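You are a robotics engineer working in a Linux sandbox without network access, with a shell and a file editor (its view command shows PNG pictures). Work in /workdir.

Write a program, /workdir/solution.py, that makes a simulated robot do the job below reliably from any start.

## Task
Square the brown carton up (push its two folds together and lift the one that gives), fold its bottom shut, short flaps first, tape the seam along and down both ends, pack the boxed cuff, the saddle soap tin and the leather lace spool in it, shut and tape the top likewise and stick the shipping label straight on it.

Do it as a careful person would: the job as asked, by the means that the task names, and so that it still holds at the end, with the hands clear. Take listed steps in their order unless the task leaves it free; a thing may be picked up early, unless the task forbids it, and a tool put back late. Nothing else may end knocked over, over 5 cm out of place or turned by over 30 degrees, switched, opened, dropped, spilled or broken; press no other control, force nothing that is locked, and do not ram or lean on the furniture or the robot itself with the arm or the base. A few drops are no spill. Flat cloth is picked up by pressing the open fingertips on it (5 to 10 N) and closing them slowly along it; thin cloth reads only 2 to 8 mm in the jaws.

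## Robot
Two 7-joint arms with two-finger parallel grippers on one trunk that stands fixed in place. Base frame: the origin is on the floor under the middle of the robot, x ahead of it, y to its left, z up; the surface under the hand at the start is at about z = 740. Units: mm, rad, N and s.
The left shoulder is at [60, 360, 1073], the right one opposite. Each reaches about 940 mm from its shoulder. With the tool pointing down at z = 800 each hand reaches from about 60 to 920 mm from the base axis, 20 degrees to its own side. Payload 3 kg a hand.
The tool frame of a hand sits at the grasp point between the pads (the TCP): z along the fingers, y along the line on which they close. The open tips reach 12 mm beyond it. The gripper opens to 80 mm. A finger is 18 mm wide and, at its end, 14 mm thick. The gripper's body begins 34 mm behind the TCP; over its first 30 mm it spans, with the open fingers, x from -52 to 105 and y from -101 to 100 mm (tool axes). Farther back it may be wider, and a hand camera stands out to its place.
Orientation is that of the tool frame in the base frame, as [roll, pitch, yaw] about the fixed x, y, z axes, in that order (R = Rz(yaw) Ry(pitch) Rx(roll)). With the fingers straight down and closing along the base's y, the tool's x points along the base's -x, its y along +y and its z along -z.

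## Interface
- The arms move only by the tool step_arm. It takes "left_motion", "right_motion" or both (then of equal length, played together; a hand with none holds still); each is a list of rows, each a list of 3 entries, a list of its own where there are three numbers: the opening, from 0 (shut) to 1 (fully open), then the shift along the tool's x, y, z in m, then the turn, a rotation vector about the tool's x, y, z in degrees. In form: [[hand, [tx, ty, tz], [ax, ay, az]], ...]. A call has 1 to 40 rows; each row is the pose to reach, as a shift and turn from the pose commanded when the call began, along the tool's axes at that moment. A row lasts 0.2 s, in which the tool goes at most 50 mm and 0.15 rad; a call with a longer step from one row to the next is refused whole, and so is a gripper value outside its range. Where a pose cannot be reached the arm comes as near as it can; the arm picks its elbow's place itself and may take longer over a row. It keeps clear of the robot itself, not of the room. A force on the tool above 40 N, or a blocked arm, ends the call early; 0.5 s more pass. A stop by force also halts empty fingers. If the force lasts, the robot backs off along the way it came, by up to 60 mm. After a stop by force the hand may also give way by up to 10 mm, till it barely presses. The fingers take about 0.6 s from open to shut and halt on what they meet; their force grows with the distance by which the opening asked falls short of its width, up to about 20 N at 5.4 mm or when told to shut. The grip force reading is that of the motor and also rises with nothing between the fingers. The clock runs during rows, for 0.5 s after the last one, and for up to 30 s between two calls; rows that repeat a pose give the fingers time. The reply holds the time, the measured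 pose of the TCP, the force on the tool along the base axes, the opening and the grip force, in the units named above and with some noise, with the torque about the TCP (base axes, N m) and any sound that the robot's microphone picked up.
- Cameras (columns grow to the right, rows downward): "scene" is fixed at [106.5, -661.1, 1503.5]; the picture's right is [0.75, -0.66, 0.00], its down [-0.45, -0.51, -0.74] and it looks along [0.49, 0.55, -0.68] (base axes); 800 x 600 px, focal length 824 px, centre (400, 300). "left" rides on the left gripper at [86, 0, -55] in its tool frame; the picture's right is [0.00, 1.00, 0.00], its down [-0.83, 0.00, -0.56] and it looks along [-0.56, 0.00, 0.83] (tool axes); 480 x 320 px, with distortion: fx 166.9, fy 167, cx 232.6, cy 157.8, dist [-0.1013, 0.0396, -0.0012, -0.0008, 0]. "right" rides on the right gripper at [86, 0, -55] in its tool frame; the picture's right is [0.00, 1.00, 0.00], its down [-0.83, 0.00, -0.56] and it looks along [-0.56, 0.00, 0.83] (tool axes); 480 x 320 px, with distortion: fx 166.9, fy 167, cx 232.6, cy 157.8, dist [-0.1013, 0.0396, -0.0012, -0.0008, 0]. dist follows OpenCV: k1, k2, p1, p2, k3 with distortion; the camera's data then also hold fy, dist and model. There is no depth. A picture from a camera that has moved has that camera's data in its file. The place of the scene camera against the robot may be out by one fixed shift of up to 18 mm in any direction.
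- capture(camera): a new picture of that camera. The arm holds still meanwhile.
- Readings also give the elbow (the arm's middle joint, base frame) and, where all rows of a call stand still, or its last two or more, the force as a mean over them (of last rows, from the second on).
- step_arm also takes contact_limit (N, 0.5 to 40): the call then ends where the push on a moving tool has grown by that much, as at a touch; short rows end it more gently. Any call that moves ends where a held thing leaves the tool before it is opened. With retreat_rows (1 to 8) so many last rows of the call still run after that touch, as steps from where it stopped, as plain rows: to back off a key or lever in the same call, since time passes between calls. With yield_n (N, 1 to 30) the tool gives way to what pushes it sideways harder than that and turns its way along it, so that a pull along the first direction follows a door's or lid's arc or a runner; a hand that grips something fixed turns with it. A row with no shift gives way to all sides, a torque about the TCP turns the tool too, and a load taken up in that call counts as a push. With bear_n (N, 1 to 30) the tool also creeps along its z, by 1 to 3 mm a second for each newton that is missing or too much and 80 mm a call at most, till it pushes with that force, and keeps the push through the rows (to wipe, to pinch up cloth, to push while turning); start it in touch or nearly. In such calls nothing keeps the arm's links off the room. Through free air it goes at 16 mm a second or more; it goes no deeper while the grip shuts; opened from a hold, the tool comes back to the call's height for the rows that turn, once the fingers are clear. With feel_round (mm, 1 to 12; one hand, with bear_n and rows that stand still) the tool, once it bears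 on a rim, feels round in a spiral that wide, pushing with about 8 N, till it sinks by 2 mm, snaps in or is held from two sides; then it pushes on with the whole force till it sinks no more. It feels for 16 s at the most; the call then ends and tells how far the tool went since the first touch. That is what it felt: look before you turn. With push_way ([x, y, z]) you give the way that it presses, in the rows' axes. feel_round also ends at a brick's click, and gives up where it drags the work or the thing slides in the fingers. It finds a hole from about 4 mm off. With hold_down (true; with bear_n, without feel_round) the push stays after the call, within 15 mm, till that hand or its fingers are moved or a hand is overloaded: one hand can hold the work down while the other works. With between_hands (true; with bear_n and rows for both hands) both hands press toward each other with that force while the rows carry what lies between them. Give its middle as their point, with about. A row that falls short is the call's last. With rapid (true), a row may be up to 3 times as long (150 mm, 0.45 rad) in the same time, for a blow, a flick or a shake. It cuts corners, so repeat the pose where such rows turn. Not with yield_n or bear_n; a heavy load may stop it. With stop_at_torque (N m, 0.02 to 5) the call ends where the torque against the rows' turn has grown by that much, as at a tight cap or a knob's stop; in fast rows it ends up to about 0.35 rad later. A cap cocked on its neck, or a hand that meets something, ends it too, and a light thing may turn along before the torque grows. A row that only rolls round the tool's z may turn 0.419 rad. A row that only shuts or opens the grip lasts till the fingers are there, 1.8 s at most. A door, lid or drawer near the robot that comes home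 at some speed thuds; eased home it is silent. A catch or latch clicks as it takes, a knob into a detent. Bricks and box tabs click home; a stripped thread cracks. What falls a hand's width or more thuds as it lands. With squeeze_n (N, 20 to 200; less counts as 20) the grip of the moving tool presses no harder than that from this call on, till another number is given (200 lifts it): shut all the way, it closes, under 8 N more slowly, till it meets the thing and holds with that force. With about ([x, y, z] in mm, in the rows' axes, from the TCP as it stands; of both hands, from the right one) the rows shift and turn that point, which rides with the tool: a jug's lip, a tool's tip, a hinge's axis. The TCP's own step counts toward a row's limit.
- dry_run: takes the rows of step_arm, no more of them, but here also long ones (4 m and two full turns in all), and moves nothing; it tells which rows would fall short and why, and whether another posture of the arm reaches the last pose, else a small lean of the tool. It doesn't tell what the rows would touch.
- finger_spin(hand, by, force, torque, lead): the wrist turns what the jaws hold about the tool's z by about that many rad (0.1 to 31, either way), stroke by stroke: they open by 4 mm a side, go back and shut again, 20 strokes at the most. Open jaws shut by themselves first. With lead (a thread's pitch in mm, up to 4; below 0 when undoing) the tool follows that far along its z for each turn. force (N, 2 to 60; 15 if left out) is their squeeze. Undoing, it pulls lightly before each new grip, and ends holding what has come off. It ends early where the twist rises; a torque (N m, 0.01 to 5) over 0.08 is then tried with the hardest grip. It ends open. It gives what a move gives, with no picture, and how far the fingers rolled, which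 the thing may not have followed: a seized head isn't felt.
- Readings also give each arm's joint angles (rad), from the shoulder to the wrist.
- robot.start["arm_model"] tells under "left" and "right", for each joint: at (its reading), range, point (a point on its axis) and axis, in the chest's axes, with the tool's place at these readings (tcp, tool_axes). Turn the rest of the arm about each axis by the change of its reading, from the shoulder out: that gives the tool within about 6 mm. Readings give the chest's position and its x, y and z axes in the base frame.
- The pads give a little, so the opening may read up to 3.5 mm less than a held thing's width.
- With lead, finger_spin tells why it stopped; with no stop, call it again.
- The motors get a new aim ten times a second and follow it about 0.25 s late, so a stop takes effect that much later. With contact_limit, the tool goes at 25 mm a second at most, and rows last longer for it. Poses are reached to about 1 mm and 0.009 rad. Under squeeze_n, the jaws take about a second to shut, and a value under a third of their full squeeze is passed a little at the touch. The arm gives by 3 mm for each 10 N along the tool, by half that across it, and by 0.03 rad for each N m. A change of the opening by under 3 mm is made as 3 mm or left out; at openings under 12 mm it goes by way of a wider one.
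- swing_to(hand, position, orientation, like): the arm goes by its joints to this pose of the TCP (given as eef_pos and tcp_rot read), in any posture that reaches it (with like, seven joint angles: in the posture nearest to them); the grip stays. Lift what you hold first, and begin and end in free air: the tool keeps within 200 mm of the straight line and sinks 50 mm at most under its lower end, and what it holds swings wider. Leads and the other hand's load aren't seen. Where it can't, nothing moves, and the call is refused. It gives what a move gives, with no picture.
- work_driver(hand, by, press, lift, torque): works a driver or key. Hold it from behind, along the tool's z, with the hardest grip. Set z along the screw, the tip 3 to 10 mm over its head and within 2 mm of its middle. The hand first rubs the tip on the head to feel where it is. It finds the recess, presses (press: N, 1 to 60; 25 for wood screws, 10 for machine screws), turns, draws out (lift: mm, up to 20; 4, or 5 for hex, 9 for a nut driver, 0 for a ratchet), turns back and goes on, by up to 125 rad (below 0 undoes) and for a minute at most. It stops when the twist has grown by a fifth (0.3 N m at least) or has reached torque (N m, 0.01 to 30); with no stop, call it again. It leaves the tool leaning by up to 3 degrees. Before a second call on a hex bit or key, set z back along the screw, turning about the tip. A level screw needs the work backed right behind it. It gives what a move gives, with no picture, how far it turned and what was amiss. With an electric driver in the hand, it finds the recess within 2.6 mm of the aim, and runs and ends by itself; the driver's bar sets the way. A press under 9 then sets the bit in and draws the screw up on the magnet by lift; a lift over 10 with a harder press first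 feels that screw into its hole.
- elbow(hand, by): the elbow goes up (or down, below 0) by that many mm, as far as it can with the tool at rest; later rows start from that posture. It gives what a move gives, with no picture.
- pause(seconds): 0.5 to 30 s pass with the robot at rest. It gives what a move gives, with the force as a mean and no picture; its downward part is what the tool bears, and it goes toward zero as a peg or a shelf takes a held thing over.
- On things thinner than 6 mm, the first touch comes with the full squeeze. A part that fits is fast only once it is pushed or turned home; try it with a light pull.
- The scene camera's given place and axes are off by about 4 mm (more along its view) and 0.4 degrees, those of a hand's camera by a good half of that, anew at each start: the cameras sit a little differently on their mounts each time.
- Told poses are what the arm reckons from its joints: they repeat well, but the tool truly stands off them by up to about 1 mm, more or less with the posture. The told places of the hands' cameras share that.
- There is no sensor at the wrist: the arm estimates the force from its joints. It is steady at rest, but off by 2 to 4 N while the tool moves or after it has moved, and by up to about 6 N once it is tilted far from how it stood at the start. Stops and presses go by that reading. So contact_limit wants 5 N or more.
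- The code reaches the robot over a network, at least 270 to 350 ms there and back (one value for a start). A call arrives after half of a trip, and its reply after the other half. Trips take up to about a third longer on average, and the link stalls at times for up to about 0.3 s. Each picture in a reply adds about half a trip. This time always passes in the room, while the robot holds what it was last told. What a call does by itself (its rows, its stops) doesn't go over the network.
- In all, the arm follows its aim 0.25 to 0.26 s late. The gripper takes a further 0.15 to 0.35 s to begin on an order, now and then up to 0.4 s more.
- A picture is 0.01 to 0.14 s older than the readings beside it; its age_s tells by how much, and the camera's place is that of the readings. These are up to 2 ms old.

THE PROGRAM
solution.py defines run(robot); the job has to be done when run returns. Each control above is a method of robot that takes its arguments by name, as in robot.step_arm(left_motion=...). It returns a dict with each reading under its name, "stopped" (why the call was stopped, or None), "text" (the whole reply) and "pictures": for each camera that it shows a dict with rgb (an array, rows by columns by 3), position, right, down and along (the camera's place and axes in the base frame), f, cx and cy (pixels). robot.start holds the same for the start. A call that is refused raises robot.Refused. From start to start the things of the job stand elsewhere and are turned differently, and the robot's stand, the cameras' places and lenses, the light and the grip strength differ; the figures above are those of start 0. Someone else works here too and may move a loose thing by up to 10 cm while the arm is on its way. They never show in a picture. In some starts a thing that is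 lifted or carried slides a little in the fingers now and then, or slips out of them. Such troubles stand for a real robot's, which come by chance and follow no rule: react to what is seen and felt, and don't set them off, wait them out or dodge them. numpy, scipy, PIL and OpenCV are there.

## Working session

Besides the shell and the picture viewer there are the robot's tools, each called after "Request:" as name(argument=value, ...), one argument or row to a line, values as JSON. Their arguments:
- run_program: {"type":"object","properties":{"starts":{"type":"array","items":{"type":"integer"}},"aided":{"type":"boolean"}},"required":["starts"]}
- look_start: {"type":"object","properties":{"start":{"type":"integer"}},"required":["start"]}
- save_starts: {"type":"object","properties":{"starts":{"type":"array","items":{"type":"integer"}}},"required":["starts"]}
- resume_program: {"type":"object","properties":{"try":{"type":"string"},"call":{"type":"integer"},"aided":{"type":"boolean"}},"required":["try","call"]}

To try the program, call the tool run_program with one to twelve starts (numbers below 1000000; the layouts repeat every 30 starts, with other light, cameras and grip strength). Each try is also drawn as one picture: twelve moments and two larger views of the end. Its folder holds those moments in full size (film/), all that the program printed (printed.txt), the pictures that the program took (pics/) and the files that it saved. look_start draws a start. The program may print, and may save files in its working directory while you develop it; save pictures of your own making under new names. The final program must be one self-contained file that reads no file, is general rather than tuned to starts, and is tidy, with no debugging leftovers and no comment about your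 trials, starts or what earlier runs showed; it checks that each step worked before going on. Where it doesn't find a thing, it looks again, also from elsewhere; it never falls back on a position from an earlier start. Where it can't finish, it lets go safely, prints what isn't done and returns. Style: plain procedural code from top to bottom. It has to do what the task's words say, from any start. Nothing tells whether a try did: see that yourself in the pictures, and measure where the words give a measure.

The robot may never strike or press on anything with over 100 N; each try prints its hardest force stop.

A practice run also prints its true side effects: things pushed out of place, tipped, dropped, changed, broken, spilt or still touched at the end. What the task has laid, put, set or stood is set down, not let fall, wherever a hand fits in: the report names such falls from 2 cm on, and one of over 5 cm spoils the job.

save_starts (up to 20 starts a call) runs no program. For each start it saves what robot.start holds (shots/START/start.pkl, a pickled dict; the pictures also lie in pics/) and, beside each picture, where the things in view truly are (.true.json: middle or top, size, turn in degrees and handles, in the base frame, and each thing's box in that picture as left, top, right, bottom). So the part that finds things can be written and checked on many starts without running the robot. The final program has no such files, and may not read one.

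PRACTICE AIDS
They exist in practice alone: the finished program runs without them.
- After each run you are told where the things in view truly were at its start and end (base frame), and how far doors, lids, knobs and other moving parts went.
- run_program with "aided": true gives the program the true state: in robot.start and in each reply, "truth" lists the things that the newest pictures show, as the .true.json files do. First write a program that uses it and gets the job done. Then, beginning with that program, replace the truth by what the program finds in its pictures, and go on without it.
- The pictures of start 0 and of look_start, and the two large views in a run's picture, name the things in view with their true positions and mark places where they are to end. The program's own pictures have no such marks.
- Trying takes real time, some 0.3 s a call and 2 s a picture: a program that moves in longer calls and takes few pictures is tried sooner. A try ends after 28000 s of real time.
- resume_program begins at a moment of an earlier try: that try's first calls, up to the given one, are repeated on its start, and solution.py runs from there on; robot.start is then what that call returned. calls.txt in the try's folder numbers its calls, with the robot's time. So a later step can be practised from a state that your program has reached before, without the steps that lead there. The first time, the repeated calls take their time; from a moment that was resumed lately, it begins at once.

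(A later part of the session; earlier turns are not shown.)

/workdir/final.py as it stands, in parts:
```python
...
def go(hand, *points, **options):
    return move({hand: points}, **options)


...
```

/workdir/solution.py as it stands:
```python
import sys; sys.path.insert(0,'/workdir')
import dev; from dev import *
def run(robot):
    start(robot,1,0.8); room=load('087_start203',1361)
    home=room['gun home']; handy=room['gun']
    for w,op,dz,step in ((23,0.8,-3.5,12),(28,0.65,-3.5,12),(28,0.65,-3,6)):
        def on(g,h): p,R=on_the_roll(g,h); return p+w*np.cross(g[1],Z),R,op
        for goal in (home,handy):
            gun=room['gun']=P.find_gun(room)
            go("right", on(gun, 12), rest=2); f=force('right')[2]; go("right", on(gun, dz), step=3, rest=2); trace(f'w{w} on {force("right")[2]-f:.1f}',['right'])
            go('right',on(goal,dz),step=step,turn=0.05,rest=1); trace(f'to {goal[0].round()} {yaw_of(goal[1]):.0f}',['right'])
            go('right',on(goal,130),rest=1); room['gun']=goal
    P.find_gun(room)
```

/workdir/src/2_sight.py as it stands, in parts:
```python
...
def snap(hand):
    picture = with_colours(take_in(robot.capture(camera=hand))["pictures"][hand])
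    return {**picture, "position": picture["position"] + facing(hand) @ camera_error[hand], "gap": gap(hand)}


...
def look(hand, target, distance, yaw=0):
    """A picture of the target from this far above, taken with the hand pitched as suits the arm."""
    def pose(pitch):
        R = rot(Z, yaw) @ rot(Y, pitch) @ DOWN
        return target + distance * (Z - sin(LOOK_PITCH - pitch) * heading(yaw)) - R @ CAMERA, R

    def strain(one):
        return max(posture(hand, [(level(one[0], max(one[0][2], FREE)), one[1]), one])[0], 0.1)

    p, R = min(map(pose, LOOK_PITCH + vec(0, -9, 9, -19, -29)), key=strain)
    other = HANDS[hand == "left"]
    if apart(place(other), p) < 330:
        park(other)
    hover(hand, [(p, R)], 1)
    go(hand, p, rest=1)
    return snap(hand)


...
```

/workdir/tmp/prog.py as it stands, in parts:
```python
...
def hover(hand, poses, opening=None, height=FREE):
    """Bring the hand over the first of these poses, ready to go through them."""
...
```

```bash
cd /workdir && sed -n 420,800p src/3_job.py
```

```text
def on_the_roll(gun, height=0):
    """The right hand with both open fingertips on the lying gun's roll, in line with the handle, where it won't tip."""
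    grip_point, nose = gun
    under = np.cross(nose, Z)
    R = tool(-Z * cos(27) - under * sin(27), -under)
    return level(grip_point + 75 * nose - 2 * under, TABLE + 54 + height) - R @ vec(-9, 0, 12), R


def slide_gun(room, goal):
    """Press on the roll and slide the lying gun to the goal."""
    for _ in range(7):
        hover("right", [on_the_roll(room["gun"], 130), on_the_roll(room["gun"]), on_the_roll(goal)], 0.65, TABLE + 190)
        go("right", on_the_roll(room["gun"], 130), rest=1)
        expected, gun = room["gun"], find_gun(room)
        room["gun"] = gun
        if apart(gun[0], goal[0]) < 8 and gun[1] @ goal[1] > cos(5):
            return
        if apart(gun[0], expected[0]) > 30:
            if goal is not room["gun home"] and apart(expected[0], room["gun home"][0]) < 15:
                room["gun home"] = gun  # someone has laid it elsewhere
            continue
        go("right", on_the_roll(gun, 12), rest=2)
        unloaded = force("right")[2]
        go("right", on_the_roll(gun, -3), step=3, rest=2)
        log("roll force", round(force("right")[2] - unloaded, 1))
        if force("right")[2] > unloaded + 3:
            go("right", on_the_roll(goal, -3), step=12, turn=0.05, rest=1)
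            room["gun"] = goal
        go("right", on_the_roll(room["gun"], 130))
    raise Unfinished("the tape gun could not be slid along the table")


def handy_place(room):
    """The nearest place for the gun where the hand can take it upright, clear of the feeder and the carton."""
    (home, home_nose), (label, along) = room["gun home"], room["label"]
    outline = vec(-114, 11), vec(-114, -11), vec(-50, 11), vec(10, 22), vec(75, 25), vec(130, 30), vec(193, 43)
    fingers = [vec(u, w) for u in (-31, 31) for w in (52, 80, 104)] + [vec(-108, 15)]

    def spread(points, grip_point, nose):
        return level(grip_point, TABLE) + np.array(points) @ [nose, np.cross(nose, Z)]

    p, R, _ = tab_pose(*label_approach(room["label"]), 0, 38)
    peeling = p - 10 * along - 4 * Z + np.array([(x, y, -34) for x in (-31, 0, 31) for y in range(-104, 105, 16)]) @ R.T

    def cost(gun):
        way = np.vstack([spread(outline, home + (gun[0] - home) * share, unit(home_nose + (gun[1] - home_nose) * share))
                         for share in (0.25, 0.5, 0.75, 1)])
        margins = (outside_block(spread(fingers, *gun), label + 14 * along, along, (72, 59), LABEL_TOP).min() - 14,
                   outside_block(way, label + 26 * along, along, (64, 59), LABEL_TOP).min() - 12,
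                   outside_block(way, *room["box"], (HALF_LONG, HALF_WIDE), FREE).min() - 30,
                   outside_block(peeling, gun[0] - 50 * gun[1], gun[1], (64, 11), TABLE + 47).min() - 6,
                   outside_block(peeling, spread([(75, -28)], *gun)[0], gun[1], (53, 53), TABLE + 58).min() - 6,
                   apart(gun[0], RIGHT_BASE) - 370)
        return apart(gun[0], home) + abs(yaw_of(gun[1]) - yaw_of(home_nose)) - 30 * np.minimum(margins, 0).sum()

    return min(((home + vec(x, y, 0), rot(Z, turn) @ home_nose)
                for x in range(-40, 101, 10) for y in range(0, 221, 10) for turn in (0, -12, 12)), key=cost)


def take_gun(room):
    handy = handy_place(room)
    log("handy", handy[0].round(), yaw_of(handy[1]), "from", room["gun home"][0].round())
    for _ in range(5):
        slide_gun(room, handy)
        p, R = gun_grasp(room["gun"])
        hover("right", [(p + 130 * Z, R), (p, R), (p + 270 * Z, DOWN)], 0.65, TABLE + 190)
        go("right", p + 130 * Z, rest=1)
        room["gun"] = find_gun(room)
        p, R = gun_grasp(room["gun"])
        if apart(p, handy[0]) > 12:
            continue
        if go("right", (p + 55 * Z, R)) and go("right", p, step=12, contact_limit=10):
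            grip("right", 0)
            if abs(gap("right") - 22) < 3:
                go("right", p + 30 * Z, step=10)
                return
            grip("right", 0.65)
        go("right", p + 130 * Z)
    raise Unfinished("the tape gun could not be picked up")


def put_gun_back(room):
    p, R = gun_grasp(room["gun"])
    go("right", (p + 300 * Z, DOWN), (p + 200 * Z, R), step=25, turn=0.1)
    swing("right", p + 200 * Z, R, [(p, R)])
    go("right", p + 12 * Z, step=25)
    touch("right", p - 3 * Z, 5)
    grip("right", 0.65)
    go("right", p + 150 * Z)


def gun_pose(roller, run, pitch):
    """The hand's pose with the gun's roller at a point. At pitch 90 its nose points down, at less it trails."""
    nose, under = -run * cos(pitch) - Z * sin(pitch), run * sin(pitch) - Z * cos(pitch)
    return roller - 180 * nose - 31 * under, tool(np.cross(nose, under), -nose)


def tape_seam(room, mid):
    """Hold the long flaps shut and run one strip up the far end, along the seam and down the near end.

    Returns the stretches on which tape was heard coming off the roll.
    """
    take_gun(room)
    go("right", place("right") + 120 * Z, (place("right") + 270 * Z, DOWN), step=25, turn=0.1)
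    flaps_stand(room, mid, (92, 46), (90, 90))
    centre, along = room["box"]
    top, left, taped = level(centre, mid + 53), np.cross(Z, along), set()

    def roller(end, *points):
        """The roller so far past the far (1) or near (-1) end's edge and so high above it, at this pitch."""
        edge = top + end * (HALF_LONG + CARD / 2) * along
        return [gun_pose(edge - ahead * along + up * Z, -along, pitch) for ahead, up, pitch in points]

    ready, beside_far_end, on_far_end = roller(1, (-20, 50, 100), (-20, -40, 100), (-2, -40, 100))
    onto_seam = roller(1, (-14, -6, 100), (-14, 8, 102), (-3, 14, 104), (10, 8, 108), (65, 8, 110))
    along_seam = roller(1, (85, 8, 85), (110, 8, 60), (160, 8, 45))
    round_the_edge = roller(-1, (-5, 8, 40), (10, 9, 38), (21, 3, 36), (21, -12, 34), (14, -20, 34), (1, -22, 34))
    cut = roller(-1, (4, -38, 42), (4, -38, 53), (40, -38, 53))
    aside = (ready[0] - 170 * Y, ready[1])
    go("right", aside, step=25, turn=0.1)
    swing("right", *aside, [on_far_end, along_seam[1], cut[0]])
    cap("right", "gun held")

    press = top - 45 * along
    hover("left", [(press, tool(-Z, -along))], 0.8)
    go("left", press + 58 * Z)
    go("left", (press + 36 * Z, None, 0.7), (press + 21 * Z, None, 0.5), (press + 14 * Z, None, 0.4), step=6, rest=3)
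    go("left", press + 6 * Z, step=3, rest=2)
    trace("held")

    def roll(stretch, poses):
        heard.clear()
        go("right", *poses, step=4, turn=0.04, rest=3)
        if "rip" in " ".join(heard):
            taped.add(stretch)
        trace(stretch, ["right"])

    go("right", ready, beside_far_end, step=20)
    roll("far end", [on_far_end])
    roll("far edge", roller(1, (-0.5, -14, 100)))
    roll("first half", onto_seam)

    # The first stretch of tape holds the flaps. The left hand makes way and then steadies the carton from the side.
    steady = top + 30 * along + 62 * left + 7 * Z, tool(-left - 1.2 * Z, left)
    go("left", press + 25 * Z, press + 40 * left + 50 * Z, press + 150 * left + 120 * Z)
    swing("left", steady[0] + 80 * left + 110 * Z, steady[1], [steady])
    roll("second half", along_seam)
    go("left", (steady[0] + 30 * Z, None, 0.8))
    go("left", steady[0], step=6, rest=2)
    roll("top end", round_the_edge[:3])
    roll("near edge", round_the_edge[3:])
    roll("near end", roller(-1, (1, -38, 34)))
    roll("cut", cut)
    go("left", steady[0] + 70 * Z + 30 * left, steady[0] + 150 * Z + 100 * left)
    park("left")
    go("right", *roller(-1, (40, 20, 55), (0, 50, 65), (-80, 50, 85)), aside, step=20)
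    put_gun_back(room)
    return taped


def flaps_stand(room, mid, wanted, otherwise):
    """Tells whether the (short, long) flaps stand nearer to the wanted angles than to the others."""
    shapes = [open_carton(mid, *angles) for angles in (wanted, otherwise)]
    return find_box(room, *shapes)[0] is shapes[0]


def shut_and_tape(room, mid, spread):
    """Fold the four flaps that stand up, the short ones first, and tape them."""
    swivel(room, mid, 0, spread, Y)
    for _ in range(3):
        fold_short_flaps(*room["box"], mid)
        if flaps_stand(room, mid, (92, -spread), (0, -spread)):
            break
    else:
        raise Unfinished("the short flaps would not stay in")
    swivel(room, mid, 92, spread, X)
    for _ in range(3):
        fold_long_flaps(*room["box"], mid, spread)
        if flaps_stand(room, mid, (92, 46), (92, -spread)):
            break
    else:
        raise Unfinished("the long flaps would not fold")
    taped = set()
    for _ in range(3):
        taped |= tape_seam(room, mid)
        log("sounds missing", STRETCHES - taped)
        if flaps_stand(room, mid, (90, 90), (92, 46)) and taped >= STRETCHES:
            return
    raise Unfinished("the tape would not go on")


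# ---------------------------------------------------------------- packing

PACKING_LEAN = 28


def set_down_inside(name, spot, camera_side, room):
    """Carry one of the goods into the carton and stand it on a spot. The hand only fits in lengthwise."""
    from_p, from_R, lean = pick_up(name, room, (PACKING_LEAN,))
    p, R = spot + (from_p[2] - TABLE) * Z, goods_tool(yaw_of(-camera_side), lean)
    over = level(p, TABLE + 235)
    beside = level(over + 260 * Y, place("left")[2])
    if not (go("left", beside, level(beside, over[2]), (over, R), step=25, turn=0.1) and holds(name)):
        return
    go("left", p + 6 * Z, step=8, contact_limit=10)
    trace("in")
    arrived = place("left")[2] < p[2] + 16
    if arrived:
        touch("left", p - 3 * Z)
        trace(f"down {place('left')[2] - p[2]:.1f}")
        grip("left", 0.95)
    go("left", level(place("left"), over[2]), step=20)
    if not arrived and holds(name):
        go("left", (level(beside, over[2]), from_R), beside, from_p + 42 * Z, step=25, turn=0.1)
        put_down(from_p, from_R)


def pack(room):
    """Lay the cuff on the carton's floor, then stand the tin and the spool on it."""
    floor, seen_inside = TABLE + CARD + 0.5, []
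    park("right")
    need(find_box(room, SPREAD_OPEN, UPRIGHT)[0] is SPREAD_OPEN, "the long flaps would not stay spread")
    for name, offset, side, height in ((CUFF, -12, -1, floor), (TIN, -39, -1, floor + 36), (SPOOL, 17, 1, floor + 36)):
        for _ in range(4):
            centre, along = room["box"]
            across = np.cross(Z, along)
            set_down_inside(name, level(centre + offset * across, height), side * across, room)
            shape, yaws = shape_of(name, height)
            sighting = locate(find_box(room, SPREAD_OPEN)[1], shape, centre, 75, yaws, on_bench(room, seen_inside))
            if apart(room["box"][0], centre) < 10:
                room["box"] = (centre, along)  # a flap that the hand has brushed shifts the outline a little
            log("inside", name, sighting.centre.round(), round(sighting.match, 2))
            if sighting.match > SURE:
                break
            find_goods(room)
        else:
            raise Unfinished(f"the {name} could not be packed")
        del room["goods"][name]
        if name != CUFF:
            seen_inside.append((sighting.centre, 35))


# ---------------------------------------------------------------- the label

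def tab_pose(fold, along, roll, bend=62, jaws=0, pitch=62):
    """The right hand with the edge of the label's end tab, bent up from the fold, in the middle of its rear pad."""
    slope, normal = along * cos(pitch) - Z * sin(pitch), along * sin(pitch) + Z * cos(pitch)
    edge = fold + TAB * (Z * sin(bend) - along * cos(bend))
    return edge + jaws / 2 * normal, tool(slope, np.cross(along, Z)) @ rot(Y, roll), jaws / 80


def label_approach(label):
    """The fold of the label on the feeder, its direction, and the roll of the hand that suits the arm there."""
    middle, along = label
    fold = level(middle - (LABEL_LONG / 2 - TAB - 1) * along, LABEL_TOP)

    def strain(roll):
        p, R, _ = tab_pose(fold, along, roll)
        cost, q = posture("right", [(p - 25 * Z, R), (p - 30 * along + 130 * Z, R)])
        return cost + max(0, 0.45 - abs(q[5])) + abs(roll) / 400

    return fold, along, min((-35, -25, -15, 0, 15, 25, 35), key=strain)


def peel_label(room):
    """Lift the overhanging end of the label with one finger, pinch it and peel the label off the feeder."""
    for _ in range(5):
        expected = room["label"][0]
        room["label"] = find_label(room, expected, 190, 110)
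        if apart(room["label"][0], expected) > 20:
            continue
        fold, along, roll = label_approach(room["label"])
        lifting = [tab_pose(fold + bend / 13 * Z, along, roll, bend, 38) for bend in (0, 13, 26, 39)]
        p, R, opening = lifting[0]
        under, before = p - 4 * Z, p - 4 * Z - 10 * along
        hover("right", [(before, R), lifting[-1]], opening, TABLE + 230)
        go("right", before + 30 * Z, step=20)
        if go("right", before, step=8) and go("right", under, *lifting, step=2.5, rest=2):
            grip("right", 0)
            trace(f"label pinched roll {roll} gap {gap('right')} q={vec(*now['right_joint angles']).round(2)}")
            if 0.15 < gap("right") < 2:
                p = place("right")
                go("right", p + 8 * Z, p - 8 * along + 28 * Z, p - 25 * along + 70 * Z, p - 30 * along + 130 * Z, step=5)
                trace(f"peeled gap {gap('right')}")
                if gap("right") > 0.15:
                    return roll
            grip("right", opening)
        go("right", place("right") - 30 * along, step=5)
    raise Unfinished("the label could not be peeled off")


def stick_label(room):
    """Lay the label along the right half of the carton's top, far end first, and press it down."""
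    centre, along = room["box"]
    park("left")
    roll = peel_label(room)
    middle = level(centre - 34 * np.cross(Z, along), MID_ON_BOTTOM + 52)
    fold = middle - (LABEL_LONG / 2 - TAB) * along

    def laying(angle, lift=0):
        swung = (LABEL_LONG - TAB) * (Z * sin(angle) + along * (1 - cos(angle)))
        return tab_pose(fold + swung + lift * Z, along, roll)

    hover("right", [laying(68, 60), laying(68), laying(0)], height=FREE - 40)
    go("right", laying(68, 20), step=15, rest=3)
    go("right", *[laying(angle, -2) for angle in range(63, -1, -9)], step=5, rest=4)
    trace("laid")
    # The front finger comes down on the label and holds it while the rear one pulls off the glue.
    p, R, _ = tab_pose(fold, along, roll, 24 + abs(roll) / 7, 56, 96)
    go("right", tab_pose(fold, along, roll, 60, 16, 68), tab_pose(fold, along, roll, 52, 30, 78),
       tab_pose(fold, along, roll, 40, 50, 88), (p, R, 0.7), step=2.5, turn=0.04, rest=3)
    trace("held")
    go("right", (p - 12 * along + 1.2 * Z, R, 1), step=4, rest=4)
    trace("free")
    go("right", place("right") + 110 * Z, step=15)
    hover("right", [(middle + 60 * Z, tool(-Z, -along))], 0.4, TABLE + 190)
    for offset in (43, 14, -14, -43):
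        go("right", middle + offset * along + 20 * Z)
        go("right", middle + offset * along + 8 * Z, step=4, rest=3)
        trace("press")
        go("right", middle + offset * along + 20 * Z)
    rise("right")
    top = MID_ON_BOTTOM + 52
    sighting = locate(find_box(room, SHUT)[1], Shape("white", top, [slab(LABEL_LONG, LABEL_WIDE, top, top)]),
                      middle, 40, about(along, 20))
    log("label on box", (sighting.centre - middle)[:2].round(), round(yaw_of(sighting.along) - yaw_of(room["box"][1]), 1), round(sighting.match, 2))
    need(sighting.match > SURE, "the label is not on the carton")


# ---------------------------------------------------------------- the job

def let_go(room):
    """Set down whatever a hand still holds and lift both hands clear."""
    for hand in HANDS:
        stay(hand)
        if aim[hand][2] == 0 and gap(hand) > 10:
            if hand == "left":
                touch(hand, level(place(hand), TABLE + 15))
            else:
                rise(hand, FREE + 80)
                put_gun_back(room)
        grip(hand, 1)
        rise(hand)


def run(the_robot):
    begin(the_robot)
    to_do = ["square the carton up", "shut and tape its bottom", "pack it", "shut and tape its top", "label it"]
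    room = {"box": None, "goods": dict.fromkeys(GOODS)}
    try:
        survey(room)
        room["spot"] = before_leaflet(room, max(room["middle"] + 70, 70, room["label"][0][1] + 420), 200)
        clear_the_bench(room)
        square_up(room)
        stand_bottom_up(room)
        to_do.pop(0)

        shut_and_tape(room, MID_ON_FLAPS, 0)
        slide_gun(room, room["gun home"])
        to_do.pop(0)

        turn_upright(room)
        spread_long_flaps(*room["box"])
        pack(room)
        to_do.pop(0)

        shut_and_tape(room, MID_ON_BOTTOM, SPREAD)
        to_do.pop(0)

        stick_label(room)
        to_do[0] = "put the tape gun back"
        slide_gun(room, room["gun home"])
        for hand in HANDS:
            park(hand)
        print("The carton is packed, taped and labelled.")
    except (Unfinished, robot.Refused) as trouble:
        print(f"Stopped because {trouble}. Not done: {'; '.join(to_do)}.")
        with contextlib.suppress(Unfinished, robot.Refused):
            let_go(room)
```

```bash
cd /workdir && cat dev.py drv.py summ.py build.py
```

```text
import sys,pickle,json,numpy as np,glob,types
P=types.ModuleType('P')
src=''.join(open(f).read() for f in sorted(glob.glob('/workdir/src/*.py')))
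open('prog.py','w').write(src)
exec(compile(src,'prog.py','exec'),P.__dict__)
globals().update({k:v for k,v in P.__dict__.items() if not k.startswith('__') and k!='run'})
T={}; TT={}; ROOM={}
def log(*a,**k): print(f"[{now.get('t',0):.0f}]",*a,file=open("log.txt","a"))
P.log=log
def truth(): return {t['name']:t for t in now.get('truth') or []}
def parts():
    return ' '.join(''.join(w[0] for w in n.split()[2:])+f"={t['now']:.0f}" for n,t in sorted(truth().items()) if 'now' in t)
def trace(tag='',hands=HANDS):
    s=f"{tag}:"
    for h in hands: s+=f" {h[0].upper()} e={(place(h)-aim[h][0]).round().astype(int).tolist()} F={force(h).round().astype(int).tolist()} g={gap(h)}"
    s+=' '+' '.join(x.split('heard')[1].strip(': ')[:30] for x in NEW); NEW.clear()
    log(s)
NEW=[]; P.trace=trace
def where(n=3):
    f=sys._getframe(1); st=[]
    while f and len(st)<n:
        if f.f_code.co_filename=='prog.py' and f.f_code.co_name not in('move','go','together','<genexpr>','views','snap','look','find','hover','swing'): st.append(f'{f.f_code.co_name}:{f.f_lineno}')
        f=f.f_back
    return st
_take=P.take_in; LAST=[None]; VERB=[]
def take_in(r):
    _take(r); NEW.extend(l for l in r['text'].splitlines() if 'heard' in l)
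    if r.get('pictures'): T.update(truth())
    bad=[l for l in r['text'].split('\n') if 'out of reach' in l]
    if (r['stopped'] and 'as much as was asked' not in r['stopped']) or bad:
        m=f"!! {where(2)} {str(r['stopped'])[:90]} {[b[-90:] for b in bad]}"; log(m); print(f"[{r['t']:.0f}]",m)
    if VERB: log('  q',where(1),*[f"{h[0]} {np.round(now[h+'_joint angles'],1)} el{np.round(now[h+'_elbow']).astype(int)}" for h in VERB])
    for h in HANDS:
        q=now[h+'_joint angles']; e=now[h+'_elbow']; wall=730-SIDE[h][1]*(e[1]-ROOM.get('middle',0))
        if (q[3]>2.84 or wall<150) and LAST[0]!=(h,where(1)): LAST[0]=(h,where(1)); log('cramped',h,where(2),np.round(q,1),f'wall {wall:.0f}')
    return r
P.take_in=take_in
NP=[0]
def keep(pic,c,name):
    name=f'v{NP[0]:02d}_{name}'.replace(' ','_'); NP[0]+=1
    cv2.imwrite(name+'.png',np.asarray(pic['rgb'])[:,:,::-1])
    d={k:(np.asarray(v).tolist()) for k,v in pic.items() if k not in('rgb','colours')}; d['truth']=now.get('truth'); d['tcp']=[place(c).tolist(),facing(c).tolist()] if c!='scene' else None
    json.dump(d,open(name+'.json','w')); return pic
def cap(c,name): return keep(take_in(P.robot.capture(camera=c))['pictures'][c],c,name)
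P.cap=cap
_snap=P.snap
P.snap=lambda h: keep(_snap(h),h,where(1)[0].split(':')[0] if where(1) else 'x')
def true_pose(kind,along):
    t=truth()
    if kind in GOODS and kind in t: return vec(*t[kind]['centre']),t[kind]['yaw'] if kind==CUFF else None
    if kind=='flat' and 'brown carton inside' in t:
        t=t['brown carton inside']; u=heading(t['yaw']); return level(t['top'],TABLE)+75*u+44.5*np.cross(Z,u),t['yaw']
    if kind=='gun' and 'red tape gun' in t and 'handles' in t['red tape gun']: t=t['red tape gun']; return level(t['handles'][0],TABLE)+54*heading(t['yaw']),t['yaw']
    if kind=='label' and 'shipping label' in t: t=t['shipping label']; return vec(*t['centre']),t['yaw']+90
    if kind=='box':
        W={k:vec(*t[f'brown carton {k} wall']['centre']) for k in('left','right','back') if f'brown carton {k} wall' in t}
        if 'brown carton' in t: W['front']=vec(*t['brown carton']['centre'])
        for a,b in(('left','right'),('front','back')):
            if a in W and b in W:
                d=W[a]-W[b]; return (W[a]+W[b])/2,(yaw_of(d*np.sign(d@along)) if a=='left' and abs(d[2])<50 else None)
def report(kind,pose,extra=''):
    t=true_pose(kind,pose[1]); s=f"see {kind} {pose[0][:2].round()} {yaw_of(pose[1]):.1f}"
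    if t: s+=f" err {(pose[0]-t[0])[:2].round(1)}"+(f" {wrap(yaw_of(pose[1])-t[1],180 if kind==CUFF else 360):.1f}" if t[1] is not None else '')+(' ##' if apart(pose[0],t[0])>7 else '')
    log(s,extra)
def wrapf(name,after):
    f=getattr(P,name)
    def g(*a,**k):
        r=f(*a,**k); after(r,*a); return r
    setattr(P,name,g); globals()[name]=g
wrapf('find_flat',lambda r,room:report('flat',r)); wrapf('find_gun',lambda r,room:report('gun',r)); wrapf('find_label',lambda r,*a:report('label',r))
wrapf('still_there',lambda r,n,room:report(n,room['goods'][n],'' if r else 'NOT THERE'))
wrapf('find_box',lambda r,room,*a:(report('box',room['box'],parts()),save(room)))
wrapf('find_leaflet',lambda r,room:(ROOM.update(room),log('table',round(room['front']),round(room['left']),'leaflet',r[0].round(),yaw_of(r[1]).round(),[T[k].get(j) for k in T if 'leaflet' in k for j in('centre','yaw')])))
wrapf('survey',lambda r,room:save(room))
def save(room): pickle.dump((room,dict(camera_error)),open(f"room{now['t']:04.0f}.pkl",'wb'))
def load(run,t):
    fs=[f for f in sorted(glob.glob(f'/workdir/runs/{run}/room*.pkl')) if int(f[-8:-4])<=t+1]
    room,e=pickle.load(open(fs[-1],'rb')); camera_error.update(e); ROOM.update(room); return room
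def start(robot,gl=None,gr=None):
    P.begin(robot); T.update(truth())
    if 'arm_model' not in now: now['arm_model']=pickle.load(open('/workdir/shots/0/start.pkl','rb'))['arm_model']
    for h,g in zip(HANDS,(gl,gr)):
        if g is not None: aim[h]=(*aim[h][:2],g)
import sys; sys.path.insert(0,'/workdir')
import dev; from dev import *
def run(robot): P.run(robot)
import sys,glob,re,os
for d in sorted(glob.glob(f'/workdir/runs/{sys.argv[1]}_start*'),key=lambda d:int(d.split('start')[-1])):
    if not os.path.exists(d+'/log.txt'): continue
    L=open(d+'/log.txt').read().split('\n'); n=int(d.split('start')[-1])
    out=[]
    for l in L:
        if re.search(r'sounds|label on box|label pinched|NOT THERE|##|lost at|thud|crack|tear',l): out.append(re.sub(r' q=.*g=\S+|: L e=.*g=\S+| [a-z]{2,3}=-?\d+','',l)[:70])
    walls=[int(l.split('wall')[-1]) for l in L if 'cramped' in l]
    rf=[float(l.split()[-1]) for l in L if 'roll force' in l]
    cnt=lambda k:sum(k in l for l in L)
    print(n,f'(L{n%30})',L[0][L[0].find('table'):][:36],f"wall{min(walls) if walls else '-'} roll{min(rf) if rf else '-'} box{cnt('see box')} gun{cnt('see gun')} flat{cnt('see flat')} cal{cnt('calibrate')}",'|',' ; '.join(out))
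import glob,re
src=''.join(open(f).read() for f in sorted(glob.glob('/workdir/src/*.py')))
out=[l for l in src.split('\n') if not re.match(r'\s*(trace|log|cap)\(',l)]
open('/workdir/final.py','w').write('\n'.join(out))
compile('\n'.join(out),'final.py','exec')
print(len(out),'lines; longest',max(map(len,out)))
```

```bash
cd /workdir && cat tmp/off.py | head -30; grep -v cramped runs/087_start202/log.txt | head -20; cat runs/087_start202/printed.txt | head
```

```text
import sys; sys.path.insert(0,'/workdir')
import os; os.chdir('/workdir/tmp')
import dev; from dev import *
now.update(pickle.load(open('/workdir/shots/0/start.pkl','rb')))
[13] !! ['find_leaflet:527', 'survey:644'] None ['as far as the arm can: row 10 (row 10: the arm is stretched; short by 13.0 mm and 0.0 rad)']
[13] !! ['find_leaflet:527', 'survey:644'] None ['as far as the arm can: row 10 (row 10: the arm is stretched; short by 13.0 mm and 0.0 rad)']
Stopped because the left hand could not get to [ 679.   -6. 1080.]. Not done: square the carton up; shut and tape its bottom; pack it; shut and tape its top; label it.
```

```bash
cd /workdir && python - <<'E'
s=open('src/2_sight.py').read()
s=s.replace("one[1]), one])[0], 0.1)","one[1]), one])[0], 0.03)")
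s=s.replace("""    hover(hand, [(p, R)], 1)
    go(hand, p, rest=1)
    return snap(hand)""","""    with contextlib.suppress(Unfinished):  # a picture from short of that place serves as well
        hover(hand, [(p, R)], 1)
        go(hand, p, rest=1)
    return snap(hand)""")
open('src/2_sight.py','w').write(s)
E
cp drv.py solution.py; python build.py
```

```text
1449 lines; longest 127
```

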